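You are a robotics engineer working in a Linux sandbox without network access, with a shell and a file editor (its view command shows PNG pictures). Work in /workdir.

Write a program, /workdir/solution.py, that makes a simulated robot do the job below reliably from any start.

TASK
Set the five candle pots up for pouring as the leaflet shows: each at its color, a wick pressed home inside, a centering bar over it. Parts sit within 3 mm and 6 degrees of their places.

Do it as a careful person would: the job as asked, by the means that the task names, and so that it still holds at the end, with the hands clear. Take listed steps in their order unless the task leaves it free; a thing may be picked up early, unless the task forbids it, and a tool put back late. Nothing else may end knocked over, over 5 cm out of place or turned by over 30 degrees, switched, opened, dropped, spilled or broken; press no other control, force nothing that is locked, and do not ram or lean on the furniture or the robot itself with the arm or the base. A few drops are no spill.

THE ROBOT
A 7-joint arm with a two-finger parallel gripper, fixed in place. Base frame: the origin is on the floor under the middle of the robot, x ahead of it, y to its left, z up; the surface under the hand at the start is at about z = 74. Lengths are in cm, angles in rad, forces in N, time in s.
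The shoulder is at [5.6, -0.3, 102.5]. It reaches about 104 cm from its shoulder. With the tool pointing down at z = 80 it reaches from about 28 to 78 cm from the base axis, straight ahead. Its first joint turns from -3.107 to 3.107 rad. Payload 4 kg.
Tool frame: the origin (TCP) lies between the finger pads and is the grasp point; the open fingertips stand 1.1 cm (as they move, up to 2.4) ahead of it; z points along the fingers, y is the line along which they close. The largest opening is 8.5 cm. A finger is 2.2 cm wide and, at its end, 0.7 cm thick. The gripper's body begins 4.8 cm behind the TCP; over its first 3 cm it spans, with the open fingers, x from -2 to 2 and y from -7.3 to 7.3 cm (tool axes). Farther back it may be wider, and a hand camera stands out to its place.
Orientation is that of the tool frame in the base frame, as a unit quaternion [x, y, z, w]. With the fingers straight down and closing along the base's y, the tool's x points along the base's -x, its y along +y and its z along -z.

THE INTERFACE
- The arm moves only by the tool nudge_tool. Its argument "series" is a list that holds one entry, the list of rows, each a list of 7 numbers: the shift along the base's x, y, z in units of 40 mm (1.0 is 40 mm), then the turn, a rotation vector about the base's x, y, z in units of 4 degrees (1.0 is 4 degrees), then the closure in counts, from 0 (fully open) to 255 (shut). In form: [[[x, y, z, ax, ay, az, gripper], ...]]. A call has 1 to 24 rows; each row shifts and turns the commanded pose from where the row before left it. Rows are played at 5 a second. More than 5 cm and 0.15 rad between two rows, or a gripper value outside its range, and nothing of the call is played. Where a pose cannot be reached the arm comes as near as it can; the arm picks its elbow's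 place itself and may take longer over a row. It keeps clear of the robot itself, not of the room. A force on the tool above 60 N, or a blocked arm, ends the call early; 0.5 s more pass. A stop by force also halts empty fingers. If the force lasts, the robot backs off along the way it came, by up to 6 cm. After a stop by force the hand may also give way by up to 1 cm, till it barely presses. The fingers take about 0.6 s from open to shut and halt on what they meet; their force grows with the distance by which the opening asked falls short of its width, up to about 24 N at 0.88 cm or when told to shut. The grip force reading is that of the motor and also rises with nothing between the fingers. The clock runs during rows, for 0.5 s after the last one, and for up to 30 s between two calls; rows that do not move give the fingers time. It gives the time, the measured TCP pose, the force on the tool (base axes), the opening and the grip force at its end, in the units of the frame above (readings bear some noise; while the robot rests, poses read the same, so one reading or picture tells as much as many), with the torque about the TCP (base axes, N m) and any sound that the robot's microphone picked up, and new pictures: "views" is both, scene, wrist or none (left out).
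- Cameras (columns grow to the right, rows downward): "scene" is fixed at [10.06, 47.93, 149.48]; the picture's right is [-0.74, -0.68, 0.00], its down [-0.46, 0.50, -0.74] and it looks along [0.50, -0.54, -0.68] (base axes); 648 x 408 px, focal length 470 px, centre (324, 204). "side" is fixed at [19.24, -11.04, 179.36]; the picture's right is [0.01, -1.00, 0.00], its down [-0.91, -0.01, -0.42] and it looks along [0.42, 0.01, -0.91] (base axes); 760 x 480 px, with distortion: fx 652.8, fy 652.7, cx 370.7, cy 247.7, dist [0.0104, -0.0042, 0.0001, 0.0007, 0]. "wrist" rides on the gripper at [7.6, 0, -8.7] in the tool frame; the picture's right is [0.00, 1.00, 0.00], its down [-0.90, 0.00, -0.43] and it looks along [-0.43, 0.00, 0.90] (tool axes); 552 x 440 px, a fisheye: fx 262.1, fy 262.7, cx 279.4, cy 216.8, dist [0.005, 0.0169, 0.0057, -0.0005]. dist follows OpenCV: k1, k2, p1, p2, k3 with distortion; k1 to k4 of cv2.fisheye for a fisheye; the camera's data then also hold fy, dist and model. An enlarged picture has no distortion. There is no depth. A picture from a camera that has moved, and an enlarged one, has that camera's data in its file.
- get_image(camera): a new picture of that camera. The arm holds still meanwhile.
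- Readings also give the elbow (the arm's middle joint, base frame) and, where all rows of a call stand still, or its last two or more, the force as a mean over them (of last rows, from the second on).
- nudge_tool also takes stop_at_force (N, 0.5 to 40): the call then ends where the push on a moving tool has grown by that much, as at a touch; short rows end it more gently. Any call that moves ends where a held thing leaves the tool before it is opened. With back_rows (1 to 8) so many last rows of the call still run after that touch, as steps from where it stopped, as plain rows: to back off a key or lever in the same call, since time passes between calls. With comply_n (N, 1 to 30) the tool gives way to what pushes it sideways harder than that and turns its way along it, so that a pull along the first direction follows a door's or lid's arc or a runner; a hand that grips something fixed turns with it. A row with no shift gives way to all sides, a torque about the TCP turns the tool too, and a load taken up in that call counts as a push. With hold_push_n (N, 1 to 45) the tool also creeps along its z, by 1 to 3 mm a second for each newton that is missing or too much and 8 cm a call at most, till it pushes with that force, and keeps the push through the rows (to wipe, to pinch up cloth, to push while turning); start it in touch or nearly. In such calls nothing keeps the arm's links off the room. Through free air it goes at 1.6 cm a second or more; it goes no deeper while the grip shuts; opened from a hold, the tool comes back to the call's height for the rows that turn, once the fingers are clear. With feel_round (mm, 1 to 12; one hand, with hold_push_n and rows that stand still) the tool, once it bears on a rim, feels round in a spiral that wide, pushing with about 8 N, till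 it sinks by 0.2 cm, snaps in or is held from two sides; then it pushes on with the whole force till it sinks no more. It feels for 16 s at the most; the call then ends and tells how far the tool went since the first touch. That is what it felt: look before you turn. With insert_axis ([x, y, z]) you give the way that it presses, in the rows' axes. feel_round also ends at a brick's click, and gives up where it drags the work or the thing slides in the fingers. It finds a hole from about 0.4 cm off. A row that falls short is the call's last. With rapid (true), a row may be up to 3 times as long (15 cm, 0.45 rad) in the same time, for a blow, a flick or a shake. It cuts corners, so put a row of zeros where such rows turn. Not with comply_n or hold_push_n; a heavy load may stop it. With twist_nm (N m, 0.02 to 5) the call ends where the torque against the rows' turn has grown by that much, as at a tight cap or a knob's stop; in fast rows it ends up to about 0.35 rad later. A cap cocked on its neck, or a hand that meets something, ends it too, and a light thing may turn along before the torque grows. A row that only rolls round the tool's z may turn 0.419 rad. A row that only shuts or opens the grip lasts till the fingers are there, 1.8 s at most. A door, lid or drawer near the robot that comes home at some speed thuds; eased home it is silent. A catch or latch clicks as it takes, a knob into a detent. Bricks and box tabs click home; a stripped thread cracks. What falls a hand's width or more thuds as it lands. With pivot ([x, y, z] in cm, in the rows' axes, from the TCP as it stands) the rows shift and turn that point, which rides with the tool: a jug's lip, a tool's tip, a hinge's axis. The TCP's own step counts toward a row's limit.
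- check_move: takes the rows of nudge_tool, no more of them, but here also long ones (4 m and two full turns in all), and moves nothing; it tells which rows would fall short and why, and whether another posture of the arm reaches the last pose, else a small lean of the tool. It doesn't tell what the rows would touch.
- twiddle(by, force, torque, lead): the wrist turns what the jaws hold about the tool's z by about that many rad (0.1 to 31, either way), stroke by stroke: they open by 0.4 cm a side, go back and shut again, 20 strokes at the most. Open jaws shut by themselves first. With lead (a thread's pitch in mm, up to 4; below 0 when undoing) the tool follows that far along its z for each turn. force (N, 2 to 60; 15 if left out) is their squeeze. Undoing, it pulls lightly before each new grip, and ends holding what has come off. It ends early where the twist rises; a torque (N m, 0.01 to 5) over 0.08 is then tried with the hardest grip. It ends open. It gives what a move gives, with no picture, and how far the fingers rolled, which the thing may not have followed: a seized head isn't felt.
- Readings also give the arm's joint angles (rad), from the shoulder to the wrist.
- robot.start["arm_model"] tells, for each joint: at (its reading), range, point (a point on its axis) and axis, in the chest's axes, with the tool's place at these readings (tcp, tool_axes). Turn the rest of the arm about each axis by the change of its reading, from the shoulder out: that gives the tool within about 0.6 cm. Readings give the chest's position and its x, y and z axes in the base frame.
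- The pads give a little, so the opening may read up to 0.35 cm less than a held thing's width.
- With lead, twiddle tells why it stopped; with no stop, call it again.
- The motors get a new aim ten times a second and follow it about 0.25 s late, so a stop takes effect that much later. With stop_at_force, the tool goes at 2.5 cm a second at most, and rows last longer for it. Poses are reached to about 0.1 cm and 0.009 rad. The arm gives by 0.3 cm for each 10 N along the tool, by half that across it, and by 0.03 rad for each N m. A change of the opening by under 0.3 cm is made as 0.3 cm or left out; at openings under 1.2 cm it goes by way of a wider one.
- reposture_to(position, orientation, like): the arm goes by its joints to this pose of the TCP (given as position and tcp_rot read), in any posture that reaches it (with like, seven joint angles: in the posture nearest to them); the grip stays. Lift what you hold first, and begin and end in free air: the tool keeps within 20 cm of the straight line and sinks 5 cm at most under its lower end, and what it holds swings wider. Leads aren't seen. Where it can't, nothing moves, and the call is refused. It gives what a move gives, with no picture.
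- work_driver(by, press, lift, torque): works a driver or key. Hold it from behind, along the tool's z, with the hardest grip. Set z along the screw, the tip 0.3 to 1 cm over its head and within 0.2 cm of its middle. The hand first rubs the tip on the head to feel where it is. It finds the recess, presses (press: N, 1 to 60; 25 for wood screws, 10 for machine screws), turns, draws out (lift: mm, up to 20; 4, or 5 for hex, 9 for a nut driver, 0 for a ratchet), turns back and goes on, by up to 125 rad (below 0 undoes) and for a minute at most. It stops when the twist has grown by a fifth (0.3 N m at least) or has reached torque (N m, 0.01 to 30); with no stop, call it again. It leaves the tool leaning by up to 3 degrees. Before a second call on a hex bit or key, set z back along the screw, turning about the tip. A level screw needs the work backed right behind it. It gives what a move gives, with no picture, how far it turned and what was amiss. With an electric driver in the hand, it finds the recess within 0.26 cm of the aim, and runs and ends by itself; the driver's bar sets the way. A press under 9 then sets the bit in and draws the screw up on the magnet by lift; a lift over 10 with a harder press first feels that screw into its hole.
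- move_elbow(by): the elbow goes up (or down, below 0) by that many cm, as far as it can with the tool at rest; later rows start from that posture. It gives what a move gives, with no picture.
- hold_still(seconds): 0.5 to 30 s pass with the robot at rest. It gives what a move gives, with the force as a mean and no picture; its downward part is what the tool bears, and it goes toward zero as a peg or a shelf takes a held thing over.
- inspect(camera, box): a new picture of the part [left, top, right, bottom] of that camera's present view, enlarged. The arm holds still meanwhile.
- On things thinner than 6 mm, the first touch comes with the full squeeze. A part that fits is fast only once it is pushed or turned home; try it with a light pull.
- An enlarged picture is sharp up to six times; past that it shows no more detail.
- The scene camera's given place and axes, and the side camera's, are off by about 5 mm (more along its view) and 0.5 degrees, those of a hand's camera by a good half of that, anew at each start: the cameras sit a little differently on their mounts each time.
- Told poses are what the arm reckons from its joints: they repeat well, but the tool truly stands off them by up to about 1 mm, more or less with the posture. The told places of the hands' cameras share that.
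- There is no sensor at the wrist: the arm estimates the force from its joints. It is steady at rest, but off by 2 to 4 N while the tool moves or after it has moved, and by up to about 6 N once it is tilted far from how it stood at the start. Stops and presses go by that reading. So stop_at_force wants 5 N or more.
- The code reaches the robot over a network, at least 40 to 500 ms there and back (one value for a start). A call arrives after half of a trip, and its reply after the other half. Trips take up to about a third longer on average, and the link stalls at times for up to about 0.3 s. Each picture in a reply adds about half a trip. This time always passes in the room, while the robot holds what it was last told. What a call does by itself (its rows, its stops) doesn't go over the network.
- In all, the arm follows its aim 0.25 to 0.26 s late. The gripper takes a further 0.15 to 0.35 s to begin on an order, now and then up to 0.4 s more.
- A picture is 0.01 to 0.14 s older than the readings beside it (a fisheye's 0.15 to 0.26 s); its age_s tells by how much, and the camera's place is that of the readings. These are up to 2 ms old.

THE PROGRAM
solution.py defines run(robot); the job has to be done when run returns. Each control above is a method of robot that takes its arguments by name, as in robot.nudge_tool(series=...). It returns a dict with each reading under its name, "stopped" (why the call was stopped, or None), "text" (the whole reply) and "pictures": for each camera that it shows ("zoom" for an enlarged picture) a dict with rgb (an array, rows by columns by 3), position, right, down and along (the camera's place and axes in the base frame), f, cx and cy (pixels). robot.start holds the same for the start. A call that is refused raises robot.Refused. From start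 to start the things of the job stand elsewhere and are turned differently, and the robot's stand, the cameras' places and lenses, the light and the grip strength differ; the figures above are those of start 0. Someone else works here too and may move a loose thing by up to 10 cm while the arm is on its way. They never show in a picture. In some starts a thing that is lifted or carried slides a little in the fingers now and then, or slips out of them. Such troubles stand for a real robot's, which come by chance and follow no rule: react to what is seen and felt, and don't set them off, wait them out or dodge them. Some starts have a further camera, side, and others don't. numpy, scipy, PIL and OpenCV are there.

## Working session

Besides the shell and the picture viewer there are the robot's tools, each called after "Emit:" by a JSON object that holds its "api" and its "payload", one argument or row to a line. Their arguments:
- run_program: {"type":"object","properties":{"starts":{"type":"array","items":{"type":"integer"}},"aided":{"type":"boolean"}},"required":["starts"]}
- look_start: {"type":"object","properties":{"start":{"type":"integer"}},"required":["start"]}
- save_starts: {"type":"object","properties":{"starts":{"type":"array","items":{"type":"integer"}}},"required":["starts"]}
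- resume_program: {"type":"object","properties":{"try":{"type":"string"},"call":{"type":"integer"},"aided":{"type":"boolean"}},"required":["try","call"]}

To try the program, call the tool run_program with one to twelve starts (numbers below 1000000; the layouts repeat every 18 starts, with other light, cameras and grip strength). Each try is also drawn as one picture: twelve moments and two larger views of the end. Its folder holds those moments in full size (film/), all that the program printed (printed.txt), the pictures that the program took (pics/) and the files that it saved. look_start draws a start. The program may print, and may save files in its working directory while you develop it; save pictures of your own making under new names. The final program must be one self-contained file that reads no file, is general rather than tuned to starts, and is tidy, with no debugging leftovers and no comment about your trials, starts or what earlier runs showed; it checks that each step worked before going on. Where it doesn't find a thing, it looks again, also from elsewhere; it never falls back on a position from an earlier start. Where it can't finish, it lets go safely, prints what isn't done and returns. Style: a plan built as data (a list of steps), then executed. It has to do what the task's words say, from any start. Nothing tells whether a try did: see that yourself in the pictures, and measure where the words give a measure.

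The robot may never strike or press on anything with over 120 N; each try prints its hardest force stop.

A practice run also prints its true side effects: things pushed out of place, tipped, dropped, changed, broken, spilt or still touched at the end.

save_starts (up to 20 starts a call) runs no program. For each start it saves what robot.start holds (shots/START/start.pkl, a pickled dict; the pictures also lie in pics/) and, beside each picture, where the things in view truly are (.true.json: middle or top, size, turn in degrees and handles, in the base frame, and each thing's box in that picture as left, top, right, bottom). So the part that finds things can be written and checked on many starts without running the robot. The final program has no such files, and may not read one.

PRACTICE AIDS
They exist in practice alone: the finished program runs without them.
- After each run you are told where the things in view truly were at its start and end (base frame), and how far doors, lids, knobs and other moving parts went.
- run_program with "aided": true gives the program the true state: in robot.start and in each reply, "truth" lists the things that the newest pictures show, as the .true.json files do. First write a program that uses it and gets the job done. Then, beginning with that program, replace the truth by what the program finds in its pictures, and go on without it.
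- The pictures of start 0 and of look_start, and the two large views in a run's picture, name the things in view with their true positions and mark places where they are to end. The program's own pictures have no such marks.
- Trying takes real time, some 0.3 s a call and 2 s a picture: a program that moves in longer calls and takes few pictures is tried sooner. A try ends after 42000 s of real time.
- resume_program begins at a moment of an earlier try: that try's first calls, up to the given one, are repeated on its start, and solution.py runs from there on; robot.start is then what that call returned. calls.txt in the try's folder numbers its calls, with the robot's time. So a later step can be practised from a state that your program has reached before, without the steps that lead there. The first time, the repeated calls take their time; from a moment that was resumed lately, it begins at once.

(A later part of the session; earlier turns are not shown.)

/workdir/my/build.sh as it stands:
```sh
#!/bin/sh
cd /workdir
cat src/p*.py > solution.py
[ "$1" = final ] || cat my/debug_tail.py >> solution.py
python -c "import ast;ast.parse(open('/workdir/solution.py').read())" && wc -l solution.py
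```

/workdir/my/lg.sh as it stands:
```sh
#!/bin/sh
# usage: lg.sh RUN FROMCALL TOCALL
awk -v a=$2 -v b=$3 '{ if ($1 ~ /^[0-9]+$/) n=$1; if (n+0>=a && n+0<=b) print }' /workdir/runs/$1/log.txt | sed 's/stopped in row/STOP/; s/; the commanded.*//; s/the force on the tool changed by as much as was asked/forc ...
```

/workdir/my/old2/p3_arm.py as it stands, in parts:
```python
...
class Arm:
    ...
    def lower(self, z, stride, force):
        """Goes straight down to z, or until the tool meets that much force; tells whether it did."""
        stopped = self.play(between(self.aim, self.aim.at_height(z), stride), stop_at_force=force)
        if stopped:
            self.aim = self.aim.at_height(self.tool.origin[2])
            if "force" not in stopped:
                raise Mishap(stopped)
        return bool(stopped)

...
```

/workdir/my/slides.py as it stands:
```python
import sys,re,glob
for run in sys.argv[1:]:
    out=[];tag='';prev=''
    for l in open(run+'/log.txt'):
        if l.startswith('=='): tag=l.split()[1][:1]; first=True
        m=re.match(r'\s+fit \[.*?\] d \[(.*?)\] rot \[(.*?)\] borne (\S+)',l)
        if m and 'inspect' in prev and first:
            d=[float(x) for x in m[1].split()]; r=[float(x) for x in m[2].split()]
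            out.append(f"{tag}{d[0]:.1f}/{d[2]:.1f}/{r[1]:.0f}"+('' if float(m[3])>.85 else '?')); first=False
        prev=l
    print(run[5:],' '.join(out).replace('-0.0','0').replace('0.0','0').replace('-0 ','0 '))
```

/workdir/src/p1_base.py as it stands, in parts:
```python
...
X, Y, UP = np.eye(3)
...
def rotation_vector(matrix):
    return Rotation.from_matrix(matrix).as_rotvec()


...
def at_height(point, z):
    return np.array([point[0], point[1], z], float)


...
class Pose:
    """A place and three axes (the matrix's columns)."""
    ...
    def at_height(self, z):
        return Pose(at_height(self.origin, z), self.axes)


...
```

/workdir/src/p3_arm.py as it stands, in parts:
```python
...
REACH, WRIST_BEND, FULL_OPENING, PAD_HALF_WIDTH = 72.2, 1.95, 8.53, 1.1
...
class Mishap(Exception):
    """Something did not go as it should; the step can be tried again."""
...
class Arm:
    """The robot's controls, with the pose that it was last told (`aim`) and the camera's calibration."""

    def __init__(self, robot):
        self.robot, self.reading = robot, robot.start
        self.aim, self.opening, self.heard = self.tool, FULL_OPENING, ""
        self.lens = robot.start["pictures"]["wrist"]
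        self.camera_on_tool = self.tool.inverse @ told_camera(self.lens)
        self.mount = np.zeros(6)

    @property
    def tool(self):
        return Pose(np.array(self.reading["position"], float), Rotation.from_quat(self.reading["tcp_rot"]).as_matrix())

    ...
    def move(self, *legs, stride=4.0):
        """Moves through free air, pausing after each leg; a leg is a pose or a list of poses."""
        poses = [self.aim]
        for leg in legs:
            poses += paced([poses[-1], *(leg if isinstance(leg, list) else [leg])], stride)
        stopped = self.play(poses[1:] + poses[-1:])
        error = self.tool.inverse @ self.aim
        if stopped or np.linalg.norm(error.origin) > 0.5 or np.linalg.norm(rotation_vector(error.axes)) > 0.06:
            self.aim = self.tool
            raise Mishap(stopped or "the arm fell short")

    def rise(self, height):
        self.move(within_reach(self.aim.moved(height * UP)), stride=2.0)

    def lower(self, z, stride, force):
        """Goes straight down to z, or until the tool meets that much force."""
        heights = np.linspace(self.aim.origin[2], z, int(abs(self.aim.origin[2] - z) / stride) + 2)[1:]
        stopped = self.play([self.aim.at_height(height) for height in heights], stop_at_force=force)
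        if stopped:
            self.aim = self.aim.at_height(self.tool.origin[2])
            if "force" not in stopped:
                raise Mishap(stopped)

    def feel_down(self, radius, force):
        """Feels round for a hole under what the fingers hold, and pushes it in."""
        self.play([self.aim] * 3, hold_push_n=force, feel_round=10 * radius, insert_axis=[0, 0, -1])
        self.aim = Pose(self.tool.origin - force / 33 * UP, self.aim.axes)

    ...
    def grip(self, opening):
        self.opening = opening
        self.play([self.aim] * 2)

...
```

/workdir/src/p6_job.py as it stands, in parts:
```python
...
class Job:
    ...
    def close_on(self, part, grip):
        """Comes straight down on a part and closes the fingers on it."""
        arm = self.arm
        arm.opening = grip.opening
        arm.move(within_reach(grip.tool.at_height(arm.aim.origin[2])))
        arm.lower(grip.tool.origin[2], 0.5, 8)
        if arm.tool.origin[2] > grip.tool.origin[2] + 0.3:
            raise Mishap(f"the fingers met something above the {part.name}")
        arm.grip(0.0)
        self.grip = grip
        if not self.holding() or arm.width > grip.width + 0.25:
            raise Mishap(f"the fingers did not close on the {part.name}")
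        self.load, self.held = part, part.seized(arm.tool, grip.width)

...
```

Emit:
{"api": "run_program", "payload": {
  "starts": [0,3,4,8,9,10,11,12],
  "aided": true
}}

```text
start 0: the program ran to its end; ended at 168 s after 75 calls; force stops 0; side effects: none; picture: runs/013_start0/film.png
truly, at the start (base frame, cm): red candle pot middle [77.6, 29.6, 77.1], turned 59.0 degrees; centering bar middle [45.1, -27.8, 74.7], turned -28.0 degrees; cream candle pot middle [67.4, 23.0, 77.1], turned 137.0 degrees; centering bar middle [52.5, -35.8, 74.7], turned -59.0 degrees; teal candle pot middle [46.2, 19.5, 77.1], turned -29.0 degrees; centering bar middle [70.2, -29.7, 74.7], turned 84.0 degrees; yellow candle pot middle [70.0, 11.3, 77.1], turned -116.0 degrees; centering bar middle [64.3, -54.3, 74.7], turned -155.0 degrees; blue candle pot middle [53.0, 29.3, 77.1], turned 149.0 degrees; centering bar middle [58.9, -46.7, 74.7], turned -176.0 degrees; tabbed wick middle [69.4, 1.0, 79.5], turned -80.0 degrees; tabbed wick middle [70.3, -4.1, 79.5], turned -80.0 degrees; tabbed wick middle [71.3, -9.2, 79.5], turned -80.0 degrees; tabbed wick middle [72.2, -14.3, 79.5], turned -80.0 degrees; tabbed wick middle [73.2, -19.4, 79.5], turned -80.0 degrees
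truly, at the end (base frame, cm): red candle pot middle [77.6, 29.6, 77.1], turned 59.0 degrees; centering bar middle [45.1, -27.8, 74.7], turned -28.0 degrees; cream candle pot middle [67.4, 23.0, 77.1], turned 137.0 degrees; centering bar middle [52.5, -35.8, 74.7], turned -59.0 degrees; teal candle pot middle [59.7, -8.1, 77.9], turned -55.0 degrees; centering bar middle [70.2, -29.7, 74.7], turned 84.0 degrees; yellow candle pot middle [70.0, 11.3, 77.1], turned -116.0 degrees; centering bar middle [64.3, -54.3, 74.7], turned -155.0 degrees; blue candle pot middle [59.6, -24.9, 77.9], turned 117.0 degrees; centering bar middle [58.9, -46.7, 74.7], turned -176.0 degrees; tabbed wick middle [69.4, 1.0, 79.5], turned -80.0 degrees; tabbed wick middle [70.3, -4.1, 79.5], turned -80.0 degrees; tabbed wick middle [71.3, -9.2, 79.5], turned -80.0 degrees; tabbed wick middle [72.2, -14.3, 79.5], turned -80.0 degrees; tabbed wick middle [73.2, -19.4, 79.5], turned -80.0 degrees; wick stand middle [71.3, -9.2, 74.8], turned -80.0 degrees
MISHAP seat_pot yellow call 58 the fingers met something above the pot
MISHAP seat_pot yellow call 65 the fingers met something above the pot
MISHAP seat_pot yellow call 72 the fingers met something above the pot
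 in run
    job.recover()
    ~~~~~~~~~~~^^
  File "solution.py", line 1403, in g
    try: r=f(self,*a,**k)
           ~^^^^^^^^^^^^^
  File "solution.py", line 1238, in recover
    arm.rise(max(TALLEST + 3.0 - arm.aim.origin[2], 0.0))
    ~~~~~~~~^^^^^^^^^^^^^^^^^^^^^^^^^^^^^^^^^^^^^^^^^^^^^
  File "solution.py", line 679, in rise
    self.move(within_reach(self.aim.moved(height * UP)), stride=2.0)
    ~~~~~~~~~^^^^^^^^^^^^^^^^^^^^^^^^^^^^^^^^^^^^^^^^^^^^^^^^^^^^^^^
  File "solution.py", line 676, in move
    raise Mishap(stopped or "the arm fell short")
<run_path>.Mishap: the arm fell short

start 3: the program ran to its end; ended at 196 s after 98 calls; force stops 0; side effects: none; picture: runs/013_start3/film.png
truly, at the start (base frame, cm): red candle pot middle [69.0, 22.5, 77.1], turned 79.0 degrees; centering bar middle [42.8, -37.9, 74.7], turned -130.0 degrees; cream candle pot middle [71.6, 13.7, 77.1], turned -85.0 degrees; centering bar middle [62.7, -40.9, 74.7], turned -109.0 degrees; teal candle pot middle [45.8, -0.2, 77.1], turned 16.0 degrees; centering bar middle [74.5, -32.5, 74.7], turned 71.0 degrees; yellow candle pot middle [76.4, 4.9, 77.1], turned -79.0 degrees; centering bar middle [52.1, -42.8, 74.7], turned -89.0 degrees; blue candle pot middle [41.3, 10.3, 77.1], turned -85.0 degrees; centering bar middle [71.2, -49.8, 74.7], turned 105.0 degrees; tabbed wick middle [73.3, -3.3, 79.5], turned -98.0 degrees; tabbed wick middle [72.6, -8.5, 79.5], turned -98.0 degrees; tabbed wick middle [71.9, -13.6, 79.5], turned -98.0 degrees; tabbed wick middle [71.2, -18.8, 79.5], turned -98.0 degrees; tabbed wick middle [70.4, -23.9, 79.5], turned -98.0 degrees
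truly, at the end (base frame, cm): red candle pot middle [59.6, 3.8, 77.9], turned 59.0 degrees; centering bar middle [42.8, -37.9, 74.7], turned -130.0 degrees; cream candle pot middle [71.6, 13.7, 77.1], turned -85.0 degrees; centering bar middle [62.7, -40.9, 74.7], turned -109.0 degrees; teal candle pot middle [59.7, -13.0, 77.9], turned 16.0 degrees; centering bar middle [74.5, -32.5, 74.7], turned 71.0 degrees; yellow candle pot middle [76.4, 4.9, 77.1], turned -79.0 degrees; centering bar middle [52.1, -42.8, 74.7], turned -89.0 degrees; blue candle pot middle [59.7, -29.8, 77.9], turned -101.0 degrees; centering bar middle [71.2, -49.8, 74.7], turned 105.0 degrees; tabbed wick middle [73.3, -3.3, 79.5], turned -98.0 degrees; tabbed wick middle [72.6, -8.5, 79.5], turned -98.0 degrees; tabbed wick middle [71.9, -13.6, 79.5], turned -98.0 degrees; tabbed wick middle [71.2, -18.8, 79.5], turned -98.0 degrees; tabbed wick middle [70.4, -23.9, 79.5], turned -98.0 degrees; leaflet middle [93.0, -10.3, 87.3], turned -86.0 degrees
MISHAP seat_pot cream call 74 the fingers met something above the pot
MISHAP seat_pot cream call 81 the fingers met something above the pot
MISHAP seat_pot cream call 88 the fingers met something above the pot
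Not done: cream pot
MISHAP seat_pot yellow call 95 the fingers met something above the pot
 in run
    job.recover()
    ~~~~~~~~~~~^^
  File "solution.py", line 1403, in g
    try: r=f(self,*a,**k)
           ~^^^^^^^^^^^^^
  File "solution.py", line 1238, in recover
    arm.rise(max(TALLEST + 3.0 - arm.aim.origin[2], 0.0))
    ~~~~~~~~^^^^^^^^^^^^^^^^^^^^^^^^^^^^^^^^^^^^^^^^^^^^^
  File "solution.py", line 679, in rise
    self.move(within_reach(self.aim.moved(height * UP)), stride=2.0)
    ~~~~~~~~~^^^^^^^^^^^^^^^^^^^^^^^^^^^^^^^^^^^^^^^^^^^^^^^^^^^^^^^
  File "solution.py", line 676, in move
    raise Mishap(stopped or "the arm fell short")
<run_path>.Mishap: the arm fell short

start 4: the program ran to its end; ended at 184 s after 78 calls; force stops 0; side effects: none; picture: runs/013_start4/film.png
truly, at the start (base frame, cm): red candle pot middle [68.8, 35.8, 77.1], turned 142.0 degrees; centering bar middle [51.5, -30.0, 74.7], turned -18.0 degrees; cream candle pot middle [71.6, 25.0, 77.1], turned 55.0 degrees; centering bar middle [61.9, -31.8, 74.7], turned -114.0 degrees; teal candle pot middle [58.8, 25.2, 77.1], turned 25.0 degrees; centering bar middle [70.0, -32.1, 74.7], turned 175.0 degrees; yellow candle pot middle [73.8, 15.6, 77.1], turned -140.0 degrees; centering bar middle [68.3, -49.5, 74.7], turned 93.0 degrees; blue candle pot middle [57.8, 41.2, 77.1], turned -112.0 degrees; centering bar middle [50.1, -44.5, 74.7], turned 45.0 degrees; tabbed wick middle [72.5, 6.6, 79.5], turned -90.0 degrees; tabbed wick middle [72.6, 1.4, 79.5], turned -90.0 degrees; tabbed wick middle [72.6, -3.8, 79.5], turned -90.0 degrees; tabbed wick middle [72.6, -9.0, 79.5], turned -90.0 degrees; tabbed wick middle [72.7, -14.2, 79.5], turned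 -90.0 degrees; wick stand middle [72.6, -3.8, 74.8], turned -90.0 degrees
truly, at the end (base frame, cm): red candle pot middle [68.8, 35.8, 77.1], turned 142.0 degrees; centering bar middle [51.5, -30.0, 74.7], turned -18.0 degrees; cream candle pot middle [71.6, 25.0, 77.1], turned 55.0 degrees; centering bar middle [61.9, -31.8, 74.7], turned -114.0 degrees; teal candle pot middle [59.7, -3.1, 77.9], turned 6.0 degrees; centering bar middle [70.0, -32.1, 74.7], turned 175.0 degrees; yellow candle pot middle [73.8, 15.6, 77.1], turned -140.0 degrees; centering bar middle [68.3, -49.5, 74.7], turned 93.0 degrees; blue candle pot middle [57.8, 41.2, 77.1], turned -112.0 degrees; centering bar middle [50.1, -44.5, 74.7], turned 45.0 degrees; tabbed wick middle [72.5, 6.6, 79.5], turned -90.0 degrees; tabbed wick middle [72.6, 1.4, 79.5], turned -90.0 degrees; tabbed wick middle [72.6, -3.8, 79.5], turned -90.0 degrees; tabbed wick middle [72.6, -9.0, 79.5], turned -90.0 degrees; tabbed wick middle [72.7, -14.2, 79.5], turned -90.0 degrees
MISHAP seat_pot teal call 39 the arm fell short
MISHAP seat_pot blue call 61 the fingers met something above the pot
MISHAP seat_pot blue call 68 the fingers met something above the pot
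MISHAP seat_pot blue call 75 the fingers met something above the pot
 in run
    job.recover()
    ~~~~~~~~~~~^^
  File "solution.py", line 1403, in g
    try: r=f(self,*a,**k)
           ~^^^^^^^^^^^^^
  File "solution.py", line 1238, in recover
    arm.rise(max(TALLEST + 3.0 - arm.aim.origin[2], 0.0))
    ~~~~~~~~^^^^^^^^^^^^^^^^^^^^^^^^^^^^^^^^^^^^^^^^^^^^^
  File "solution.py", line 679, in rise
    self.move(within_reach(self.aim.moved(height * UP)), stride=2.0)
    ~~~~~~~~~^^^^^^^^^^^^^^^^^^^^^^^^^^^^^^^^^^^^^^^^^^^^^^^^^^^^^^^
  File "solution.py", line 676, in move
    raise Mishap(stopped or "the arm fell short")
<run_path>.Mishap: the arm fell short

start 8: the program ran to its end; ended at 210 s after 79 calls; force stops 0; side effects: none; picture: runs/013_start8/film.png
truly, at the start (base frame, cm): red candle pot middle [79.5, 38.0, 77.1], turned -45.0 degrees; centering bar middle [47.0, -29.6, 74.7], turned -87.0 degrees; cream candle pot middle [74.7, 21.9, 77.1], turned -142.0 degrees; centering bar middle [73.5, -21.9, 74.7], turned 3.0 degrees; teal candle pot middle [50.8, 25.1, 77.1], turned 99.0 degrees; centering bar middle [72.3, -39.5, 74.7], turned 122.0 degrees; yellow candle pot middle [76.7, 10.1, 77.1], turned -179.0 degrees; centering bar middle [54.4, -40.5, 74.7], turned 161.0 degrees; blue candle pot middle [42.4, 35.0, 77.1], turned 161.0 degrees; centering bar middle [60.3, -52.9, 74.7], turned 43.0 degrees; tabbed wick middle [68.9, 4.6, 79.5], turned -89.0 degrees; tabbed wick middle [69.0, -0.6, 79.5], turned -89.0 degrees; tabbed wick middle [69.1, -5.8, 79.5], turned -89.0 degrees; tabbed wick middle [69.2, -11.0, 79.5], turned -89.0 degrees; tabbed wick middle [69.4, -16.2, 79.5], turned -89.0 degrees
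truly, at the end (base frame, cm): red candle pot middle [79.5, 38.0, 77.1], turned -45.0 degrees; centering bar middle [47.0, -29.6, 74.7], turned -87.0 degrees; cream candle pot middle [74.7, 21.9, 77.1], turned -142.0 degrees; centering bar middle [73.5, -21.9, 74.7], turned 3.0 degrees; teal candle pot middle [44.7, 30.3, 77.1], turned 98.0 degrees; centering bar middle [72.3, -39.5, 74.7], turned 122.0 degrees; yellow candle pot middle [76.7, 10.1, 77.1], turned -179.0 degrees; centering bar middle [54.4, -40.5, 74.7], turned 161.0 degrees; blue candle pot middle [59.5, -19.9, 77.9], turned 120.0 degrees; centering bar middle [60.3, -52.9, 74.7], turned 43.0 degrees; tabbed wick middle [68.9, 4.6, 79.5], turned -89.0 degrees; tabbed wick middle [69.0, -0.6, 79.5], turned -89.0 degrees; tabbed wick middle [69.1, -5.8, 79.5], turned -89.0 degrees; tabbed wick middle [69.2, -11.0, 79.5], turned -89.0 degrees; tabbed wick middle [69.4, -16.2, 79.5], turned -89.0 degrees
MISHAP seat_pot teal call 46 the fingers met something above the pot
MISHAP seat_pot teal call 69 the fingers met something above the pot
MISHAP seat_pot teal call 76 the fingers met something above the pot
 in run
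    job.recover()
    ~~~~~~~~~~~^^
  File "solution.py", line 1403, in g
    try: r=f(self,*a,**k)
           ~^^^^^^^^^^^^^
  File "solution.py", line 1238, in recover
    arm.rise(max(TALLEST + 3.0 - arm.aim.origin[2], 0.0))
    ~~~~~~~~^^^^^^^^^^^^^^^^^^^^^^^^^^^^^^^^^^^^^^^^^^^^^
  File "solution.py", line 679, in rise
    self.move(within_reach(self.aim.moved(height * UP)), stride=2.0)
    ~~~~~~~~~^^^^^^^^^^^^^^^^^^^^^^^^^^^^^^^^^^^^^^^^^^^^^^^^^^^^^^^
  File "solution.py", line 676, in move
    raise Mishap(stopped or "the arm fell short")
<run_path>.Mishap: the arm fell short

start 9: the program ran to its end; ended at 146 s after 61 calls; force stops 0; side effects: none; picture: runs/013_start9/film.png
truly, at the start (base frame, cm): red candle pot middle [80.9, 41.4, 77.1], turned 65.0 degrees; centering bar middle [44.1, -24.5, 74.7], turned -31.0 degrees; cream candle pot middle [66.6, 35.7, 77.1], turned -82.0 degrees; centering bar middle [64.7, -19.2, 74.7], turned -159.0 degrees; teal candle pot middle [50.4, 37.6, 77.1], turned -43.0 degrees; centering bar middle [72.7, -18.8, 74.7], turned -115.0 degrees; yellow candle pot middle [74.5, 24.5, 77.1], turned -69.0 degrees; centering bar middle [59.1, -31.8, 74.7], turned -90.0 degrees; blue candle pot middle [54.1, 47.4, 77.1], turned -3.0 degrees; centering bar middle [61.1, -46.9, 74.7], turned 79.0 degrees; tabbed wick middle [68.3, 13.4, 79.5], turned -88.0 degrees; tabbed wick middle [68.4, 8.2, 79.5], turned -88.0 degrees; tabbed wick middle [68.5, 3.0, 79.5], turned -88.0 degrees; tabbed wick middle [68.7, -2.2, 79.5], turned -88.0 degrees; tabbed wick middle [68.8, -7.4, 79.5], turned -88.0 degrees
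truly, at the end (base frame, cm): red candle pot middle [80.9, 41.4, 77.1], turned 65.0 degrees; centering bar middle [44.1, -24.5, 74.7], turned -31.0 degrees; cream candle pot middle [66.6, 35.7, 77.1], turned -82.0 degrees; centering bar middle [64.7, -19.2, 74.7], turned -159.0 degrees; teal candle pot middle [59.6, 7.0, 77.9], turned -83.0 degrees; centering bar middle [72.7, -18.8, 74.7], turned -115.0 degrees; yellow candle pot middle [74.5, 24.5, 77.1], turned -69.0 degrees; centering bar middle [59.1, -31.8, 74.7], turned -90.0 degrees; blue candle pot middle [54.1, 47.4, 77.1], turned -3.0 degrees; centering bar middle [61.1, -46.9, 74.7], turned 79.0 degrees; tabbed wick middle [68.3, 13.4, 79.5], turned -88.0 degrees; tabbed wick middle [68.4, 8.2, 79.5], turned -88.0 degrees; tabbed wick middle [68.5, 3.0, 79.5], turned -88.0 degrees; tabbed wick middle [68.7, -2.2, 79.5], turned -88.0 degrees; tabbed wick middle [68.8, -7.4, 79.5], turned -88.0 degrees
MISHAP seat_pot blue call 44 the fingers met something above the pot
MISHAP seat_pot blue call 51 the fingers met something above the pot
MISHAP seat_pot blue call 58 the fingers met something above the pot
 in run
    job.recover()
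    ~~~~~~~~~~~^^
  File "solution.py", line 1403, in g
    try: r=f(self,*a,**k)
           ~^^^^^^^^^^^^^
  File "solution.py", line 1238, in recover
    arm.rise(max(TALLEST + 3.0 - arm.aim.origin[2], 0.0))
    ~~~~~~~~^^^^^^^^^^^^^^^^^^^^^^^^^^^^^^^^^^^^^^^^^^^^^
  File "solution.py", line 679, in rise
    self.move(within_reach(self.aim.moved(height * UP)), stride=2.0)
    ~~~~~~~~~^^^^^^^^^^^^^^^^^^^^^^^^^^^^^^^^^^^^^^^^^^^^^^^^^^^^^^^
  File "solution.py", line 676, in move
    raise Mishap(stopped or "the arm fell short")
<run_path>.Mishap: the arm fell short

start 10: the program ran to its end; ended at 489 s after 221 calls; force stops 0; side effects: none; picture: runs/013_start10/film.png
truly, at the start (base frame, cm): red candle pot middle [75.6, 26.2, 77.1], turned 7.0 degrees; centering bar middle [46.4, -35.3, 74.7], turned 75.0 degrees; cream candle pot middle [73.1, 18.0, 77.1], turned 103.0 degrees; centering bar middle [60.8, -39.0, 74.7], turned -155.0 degrees; teal candle pot middle [56.8, 16.2, 77.1], turned 147.0 degrees; centering bar middle [72.3, -40.6, 74.7], turned 1.0 degrees; yellow candle pot middle [71.7, 4.7, 77.1], turned -79.0 degrees; centering bar middle [49.9, -48.0, 74.7], turned -112.0 degrees; blue candle pot middle [62.0, 28.1, 77.1], turned 81.0 degrees; centering bar middle [57.9, -54.3, 74.7], turned 141.0 degrees; tabbed wick middle [72.6, -4.4, 79.5], turned -102.0 degrees; tabbed wick middle [71.5, -9.5, 79.5], turned -102.0 degrees; tabbed wick middle [70.4, -14.5, 79.5], turned -102.0 degrees; tabbed wick middle [69.4, -19.6, 79.5], turned -102.0 degrees; tabbed wick middle [68.3, -24.7, 79.5], turned -102.0 degrees
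truly, at the end (base frame, cm): red candle pot middle [59.7, 3.9, 77.9], turned -13.0 degrees; centering bar middle [59.7, 3.9, 81.4], turned -180.0 degrees; cream candle pot middle [73.1, 18.0, 77.1], turned 103.0 degrees; centering bar middle [59.7, -29.9, 81.4], turned 180.0 degrees; teal candle pot middle [59.7, -13.0, 77.9], turned 128.0 degrees; centering bar middle [72.3, -40.6, 74.7], turned 1.0 degrees; yellow candle pot middle [59.6, -21.4, 77.9], turned -82.0 degrees; centering bar middle [59.7, -13.0, 81.4], turned 0.0 degrees; blue candle pot middle [59.7, -29.8, 77.9], turned 54.0 degrees; centering bar middle [59.7, -21.5, 81.4], turned -180.0 degrees; tabbed wick middle [72.6, -4.4, 79.5], turned -102.0 degrees; tabbed wick middle [59.7, 3.9, 80.1], turned -95.0 degrees; tabbed wick middle [59.7, -13.0, 80.1], turned -90.0 degrees; tabbed wick middle [59.6, -21.4, 80.1], turned -84.0 degrees; tabbed wick middle [59.7, -29.8, 80.1], turned -79.0 degrees; wick stand middle [70.4, -14.5, 74.8], turned -102.0 degrees
MISHAP seat_pot cream call 73 the fingers met something above the pot
MISHAP seat_pot cream call 80 the fingers met something above the pot
MISHAP seat_pot cream call 87 the fingers met something above the pot
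Not done: cream pot
MISHAP seat_pot red call 91 the arm fell short

start 11: the program ran to its end; ended at 570 s after 252 calls; force stops 0; side effects: none; picture: runs/013_start11/film.png
truly, at the start (base frame, cm): red candle pot middle [69.0, 38.8, 77.1], turned 107.0 degrees; centering bar middle [43.8, -23.1, 74.7], turned 113.0 degrees; cream candle pot middle [72.0, 22.1, 77.1], turned -34.0 degrees; centering bar middle [69.4, -29.4, 74.7], turned 0.0 degrees; teal candle pot middle [49.9, 18.7, 77.1], turned -127.0 degrees; centering bar middle [67.5, -46.6, 74.7], turned -66.0 degrees; yellow candle pot middle [76.9, 10.0, 77.1], turned -12.0 degrees; centering bar middle [41.2, -38.9, 74.7], turned 101.0 degrees; blue candle pot middle [55.9, 38.2, 77.1], turned -1.0 degrees; centering bar middle [48.4, -45.2, 74.7], turned 52.0 degrees; tabbed wick middle [75.0, -0.9, 79.5], turned -92.0 degrees; tabbed wick middle [74.8, -6.1, 79.5], turned -92.0 degrees; tabbed wick middle [74.6, -11.3, 79.5], turned -92.0 degrees; tabbed wick middle [74.4, -16.5, 79.5], turned -92.0 degrees; tabbed wick middle [74.2, -21.7, 79.5], turned -92.0 degrees
truly, at the end (base frame, cm): red candle pot middle [59.7, 8.8, 77.9], turned 77.0 degrees; centering bar middle [59.7, -8.0, 81.4], turned 179.0 degrees; cream candle pot middle [59.7, 0.4, 77.9], turned -53.0 degrees; centering bar middle [59.8, 8.9, 81.4], turned 0.0 degrees; teal candle pot middle [59.7, -8.0, 77.9], turned -150.0 degrees; centering bar middle [59.5, -24.8, 81.4], turned 0.0 degrees; yellow candle pot middle [59.6, -16.3, 77.9], turned -21.0 degrees; centering bar middle [59.8, 0.4, 81.4], turned 180.0 degrees; blue candle pot middle [59.6, -24.8, 77.9], turned -34.0 degrees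; centering bar middle [59.7, -16.3, 81.4], turned -180.0 degrees; tabbed wick middle [59.7, 8.8, 80.1], turned -100.0 degrees; tabbed wick middle [59.7, 0.4, 80.1], turned -87.0 degrees; tabbed wick middle [59.7, -8.0, 80.1], turned -81.0 degrees; tabbed wick middle [59.6, -16.3, 80.1], turned -66.0 degrees; tabbed wick middle [59.6, -24.8, 80.1], turned -71.0 degrees; wick stand middle [74.6, -10.7, 74.8], turned -92.0 degrees
MISHAP press_wick yellow call 117 stopped in row 5: the held thing left the tool; the commanded pose is now the measured one

start 12: the program ran to its end; ended at 195 s after 90 calls; force stops 0; side effects: none; picture: runs/013_start12/film.png
truly, at the start (base frame, cm): red candle pot middle [57.7, 34.2, 77.1], turned 118.0 degrees; centering bar middle [43.5, -29.4, 74.7], turned 88.0 degrees; cream candle pot middle [69.7, 16.9, 77.1], turned -2.0 degrees; centering bar middle [66.5, -39.6, 74.7], turned 126.0 degrees; teal candle pot middle [36.8, 14.0, 77.1], turned -9.0 degrees; centering bar middle [74.6, -41.1, 74.7], turned 89.0 degrees; yellow candle pot middle [70.4, 7.7, 77.1], turned -91.0 degrees; centering bar middle [53.7, -50.8, 74.7], turned 143.0 degrees; blue candle pot middle [47.7, 24.9, 77.1], turned 104.0 degrees; centering bar middle [64.5, -52.2, 74.7], turned -88.0 degrees; tabbed wick middle [72.3, -2.9, 79.5], turned -94.0 degrees; tabbed wick middle [72.0, -8.1, 79.5], turned -94.0 degrees; tabbed wick middle [71.7, -13.2, 79.5], turned -94.0 degrees; tabbed wick middle [71.4, -18.4, 79.5], turned -94.0 degrees; tabbed wick middle [71.0, -23.6, 79.5], turned -94.0 degrees; wick stand middle [71.7, -13.2, 74.8], turned -94.0 degrees
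truly, at the end (base frame, cm): red candle pot middle [59.6, 3.7, 77.9], turned 84.0 degrees; centering bar middle [43.5, -29.4, 74.7], turned 88.0 degrees; cream candle pot middle [69.7, 16.9, 77.1], turned -2.0 degrees; centering bar middle [66.5, -39.6, 74.7], turned 126.0 degrees; teal candle pot middle [59.7, -13.0, 77.9], turned -33.0 degrees; centering bar middle [74.6, -41.1, 74.7], turned 89.0 degrees; yellow candle pot middle [70.4, 7.7, 77.1], turned -91.0 degrees; centering bar middle [53.7, -50.8, 74.7], turned 143.0 degrees; blue candle pot middle [59.6, -29.8, 77.9], turned 74.0 degrees; centering bar middle [64.5, -52.2, 74.7], turned -88.0 degrees; tabbed wick middle [72.3, -2.9, 79.5], turned -94.0 degrees; tabbed wick middle [72.0, -8.1, 79.5], turned -94.0 degrees; tabbed wick middle [71.7, -13.2, 79.5], turned -94.0 degrees; tabbed wick middle [71.4, -18.4, 79.5], turned -94.0 degrees; tabbed wick middle [71.0, -23.6, 79.5], turned -94.0 degrees; leaflet middle [88.0, -9.9, 87.3], turned -94.0 degrees
MISHAP seat_pot yellow call 73 the fingers met something above the pot
MISHAP seat_pot yellow call 80 the fingers met something above the pot
MISHAP seat_pot yellow call 87 the fingers met something above the pot
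 in run
    job.recover()
    ~~~~~~~~~~~^^
  File "solution.py", line 1403, in g
    try: r=f(self,*a,**k)
           ~^^^^^^^^^^^^^
  File "solution.py", line 1238, in recover
    arm.rise(max(TALLEST + 3.0 - arm.aim.origin[2], 0.0))
    ~~~~~~~~^^^^^^^^^^^^^^^^^^^^^^^^^^^^^^^^^^^^^^^^^^^^^
  File "solution.py", line 679, in rise
    self.move(within_reach(self.aim.moved(height * UP)), stride=2.0)
    ~~~~~~~~~^^^^^^^^^^^^^^^^^^^^^^^^^^^^^^^^^^^^^^^^^^^^^^^^^^^^^^^
  File "solution.py", line 676, in move
    raise Mishap(stopped or "the arm fell short")
<run_path>.Mishap: the arm fell short
```

```bash
cd /workdir && my/lg.sh 013_start9 40 52; echo ....; my/lg.sh 013_start4 33 41; echo ...; my/lg.sh 013_start11 114 133
```

```text
40 inspect pic 14
   fit [59.66  7.17 81.  ] d [0.02 0.08 0.  ] rot [0. 0. 0.] borne 0.79 err [0.06 0.17 0.  ] 0 -83.0
== seat_pot blue
      pot [54.05 47.55 80.2 ] cost 0.00 twist 0.00 lean 0.00 open 7.2
41 nudge 17  t105 [54.1, 47.53, 87.3] F [0.0, -0.6, 0.7] w 8.47  
42 get_image pic 15
   fit [54.03 47.55 80.2 ] d [0.13 0.1  0.  ] rot [0. 0. 0.] borne 0.75 err [-0.07  0.15  0.  ] 0 -3.0
      pot [54.03 47.55 80.2 ] cost 0.00 twist 0.00 lean 0.00 open 7.2
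43 nudge 2  t108 [54.08, 47.56, 87.32] F [0.0, -0.6, 0.9] w 7.2  
44 nudge 17 saf8 t112 [54.07, 47.56, 79.27] F [1.9, 0.0, 2.2] w 7.2  
!! MISHAP in seat_pot the fingers met something above the pot
  - recover
45 nudge 3  t114 [54.09, 47.58, 79.35] F [1.9, -0.2, 2.2] w 7.2  
46 nudge 2  t115 [54.09, 47.58, 79.34] F [1.9, 0.0, 2.3] w 7.99  
47 nudge 8  t118 [54.11, 47.56, 88.4] F [0.6, 0.1, -1.1] w 7.99  
== seat_pot blue
      pot [54.03 47.55 80.2 ] cost 0.00 twist 0.00 lean 0.00 open 7.2
48 nudge 4  t119 [54.08, 47.54, 87.38] F [-1.0, 1.2, 1.2] w 8.47  
49 get_image pic 16
   fit [54.04 47.5  80.2 ] d [0.13 0.32 0.  ] rot [0. 0. 0.] borne 0.77 err [-0.06  0.1   0.  ] 0 -3.0
      pot [54.04 47.5  80.2 ] cost 0.00 twist 0.00 lean 0.00 open 7.2
50 nudge 2  t122 [54.08, 47.54, 87.39] F [-1.0, 1.2, 1.0] w 7.2  
51 nudge 17 saf8 t127 [54.05, 47.5, 79.36] F [-0.2, 0.6, 2.2] w 7.2  
!! MISHAP in seat_pot the fingers met something above the pot
  - recover
52 nudge 3  t128 [54.06, 47.53, 79.44] F [-0.1, 0.5, 2.3] w 7.2  
....
33 nudge 7  t85 [59.48, -2.96, 83.21] F [-0.6, -0.5, 0.0] w 5.61  
34 inspect pic 13
   fit [59.33 -2.95 84.35] d [-0.11 -0.01  0.04] rot [ 0.21 -0.1  -0.05] borne 0.95 err [-0.19 -0.03 -0.05] 0 -1.0
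35 nudge 3  t87 [59.62, -3.01, 81.76] F [-1.0, 0.9, 0.5] w 5.61  
36 nudge 11 saf6 t89 [59.58, -3.0, 80.76] F [0.3, 0.7, -0.1] w 5.61  STOP 8: force
      above 0.90
37 nudge 3 {'hold_push_n': 10} t107 [59.57, -3.16, 79.75] F [-4.6, 7.1, 9.6] w 5.61  
38 nudge 2  t109 [59.58, -3.15, 79.76] F [-0.3, 0.7, 2.2] w 6.75  
39 nudge 7  t111 [59.65, -3.71, 86.4] F [0.1, 0.7, -0.1] w 6.75  
!! MISHAP in seat_pot the arm fell short
  - recover
40 nudge 3  t112 [59.64, -3.71, 86.36] F [0.2, 0.7, -0.1] w 6.75  
41 nudge 2  t113 [59.64, -3.71, 86.37] F [0.2, 0.8, -0.1] w 7.56  
...
114 nudge 2  t266 [74.1, -15.86, 88.96] F [-2.2, -2.6, -0.4] w 2.52  
115 nudge 13 saf8 t269 [74.15, -15.81, 82.93] F [-0.7, -3.3, 2.7] w 2.52  
116 nudge 2  t271 [74.15, -15.81, 82.95] F [-0.4, -2.9, 2.6] w 0.32  
117 nudge 13  t273 [70.75, -16.01, 86.97] F [1.7, -1.8, 0.6] w 0.0  STOP 5: the held thing left the tool
!! MISHAP in press_wick STOP 5: the held thing left the tool
  - recover
118 nudge 3  t274 [70.75, -16.0, 86.96] F [0.7, -1.8, -0.4] w 0.0  
119 nudge 2  t276 [70.75, -16.0, 86.96] F [0.8, -1.8, -0.4] w 0.79  
120 nudge 2  t277 [70.72, -15.99, 88.03] F [-0.4, -2.7, 2.1] w 0.79  
  - tidy
121 nudge 8  t279 [67.96, -28.68, 91.03] F [-0.5, 0.7, -1.3] w 8.48  
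122 get_image pic 31
123 nudge 9  t282 [71.08, -16.02, 91.04] F [-0.3, -2.2, -0.2] w 8.48  
124 get_image pic 32
125 nudge 9  t285 [74.18, -3.46, 90.94] F [-1.0, -1.6, 0.5] w 8.48  
126 get_image pic 33
127 nudge 11  t288 [58.52, -12.97, 91.02] F [-1.3, -3.2, 1.6] w 8.48  
128 get_image pic 34
== press_wick yellow
      wick [ 74.72 -15.82  74.95] cost 0.05 twist 0.00 lean 0.05 open 2.5
129 nudge 11  t296 [74.56, -15.81, 89.0] F [0.6, -2.0, -0.1] w 8.48  
130 get_image pic 35
   fit [ 74.44 -15.88  74.95] d [ 0.05 -0.05  0.  ] rot [0. 0. 0.] borne 1.00 err [0.04 0.12 0.05] 0 -78.0
      wick [ 74.44 -15.88  74.95] cost 0.05 twist 0.00 lean 0.05 open 2.5
131 nudge 2  t299 [74.29, -15.84, 89.03] F [-0.5, -1.6, 1.1] w 2.52  
132 nudge 13 saf8 t302 [74.31, -15.86, 83.01] F [-1.9, -2.1, 0.6] w 2.52  
133 nudge 2  t304 [74.32, -15.86, 83.01] F [-1.7, -2.1, 0.7] w 0.32  
```

```bash
cd /workdir && python - <<'E'
p='src/p3_arm.py'; s=open(p).read()
s=s.replace('''    """The robot's controls, with the pose that it was last told (`aim`) and the camera's calibration."""
''','''    """The robot's controls and the camera's calibration.

    `aim` is the pose that the robot was last told. After a touch it is only known roughly (`touched`), until
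    the next move through free air shows it.
    """
''')
s=s.replace('''self.aim, self.opening, self.heard = self.tool, FULL_OPENING, ""''','''self.aim, self.touched, self.opening, self.heard = self.tool, False, FULL_OPENING, ""''')
s=s.replace('''        error = self.tool.inverse @ self.aim
        if stopped or np.linalg.norm(error.origin) > 0.5 or np.linalg.norm(rotation_vector(error.axes)) > 0.06:
            self.aim = self.tool
            raise Mishap(stopped or "the arm fell short")
''','''        error = self.tool.inverse @ self.aim
        miss = np.linalg.norm(error.origin) + 8 * np.linalg.norm(rotation_vector(error.axes))
        short, self.touched = miss > (2.0 if self.touched else 0.8), bool(stopped)
        if miss > 0.3:
            self.aim = self.tool
        if stopped or short:
            raise Mishap(stopped or "the arm fell short")
''')
s=s.replace('''        """Goes straight down to z, or until the tool meets that much force."""''','''        """Goes straight down to z, or until the tool meets that much force; tells whether it did."""''')
s=s.replace('''            self.aim = self.aim.at_height(self.tool.origin[2])
            if "force" not in stopped:
                raise Mishap(stopped)
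''','''            self.aim, self.touched = self.aim.at_height(self.tool.origin[2]), True
            if "force" not in stopped:
                raise Mishap(stopped)
        return bool(stopped)
''')
s=s.replace('''        self.aim = Pose(self.tool.origin - force / 33 * UP, self.aim.axes)''','''        self.aim, self.touched = Pose(self.tool.origin, self.aim.axes), True''')
open(p,'w').write(s)
p='src/p6_job.py'; s=open(p).read()
s=s.replace('''        arm.lower(grip.tool.origin[2], 0.5, 8)
        if arm.tool.origin[2] > grip.tool.origin[2] + 0.3:
''','''        if arm.lower(grip.tool.origin[2], 0.5, 8) and arm.tool.origin[2] > grip.tool.origin[2] + 0.4:
''')
open(p,'w').write(s)
E
my/build.sh; my/lg.sh 013_start9 34 41; python my/slides.py runs/013_start11 runs/013_start10; grep -c refit runs/013_start1[01]/log.txt
```

```text
1431 solution.py
34 inspect pic 13
   fit [59.54  7.31 84.3 ] d [-0.13 -0.13  0.06] rot [0.16 0.06 0.02] borne 0.93 err [-0.06  0.12 -0.1 ] 0 -83.0
35 nudge 3  t90 [59.81, 6.96, 81.7] F [-0.2, 1.7, 0.1] w 5.57  
36 nudge 11 saf6 t93 [59.84, 7.0, 80.79] F [-1.8, -0.3, 1.9] w 5.57  STOP 8: force
      above 0.94
37 nudge 3 {'hold_push_n': 10} t97 [59.78, 7.05, 79.75] F [0.6, 0.6, 0.6] w 5.57  STOP 3: it sank and bears again, or is held from two sides
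38 nudge 2  t98 [59.78, 7.05, 79.75] F [0.7, 0.8, 0.8] w 6.67  
39 nudge 7  t101 [59.8, 7.05, 86.78] F [-0.5, 0.9, 0.5] w 6.67  
40 inspect pic 14
   fit [59.66  7.17 81.  ] d [0.02 0.08 0.  ] rot [0. 0. 0.] borne 0.79 err [0.06 0.17 0.  ] 0 -83.0
== seat_pot blue
      pot [54.05 47.55 80.2 ] cost 0.00 twist 0.00 lean 0.00 open 7.2
41 nudge 17  t105 [54.1, 47.53, 87.3] F [0.0, -0.6, 0.7] w 8.47  
013_start11 s-0.1/0.1/0 s-0.1/0.1/0 s-0.1/0/0 s0/0.1/0 s0/0.1/0 p0.1/-0.2/0 p0.1/-0.1/0 p0.1/-0.2/0 p0/-0.1/0 p0.1/-0.1/0 l-0.1/0/0 l-0.1/0.1/1 l-0.1/0.1/1 l0/0.1/0 l0.2/-0.1/1
013_start10 s-0.1/0.1/0 s-0.1/0.1/0 s0/0/0 s-0.1/0.1/0 p0.1/-0.1/-1 p0.1/0/0 p0.1/-0.1/-1 p0.1/-0.1/0 l0/0.1/0 l0/0/0 l0.1/0/1 l-0.1/0/1
runs/013_start10/log.txt:0
runs/013_start11/log.txt:0
```

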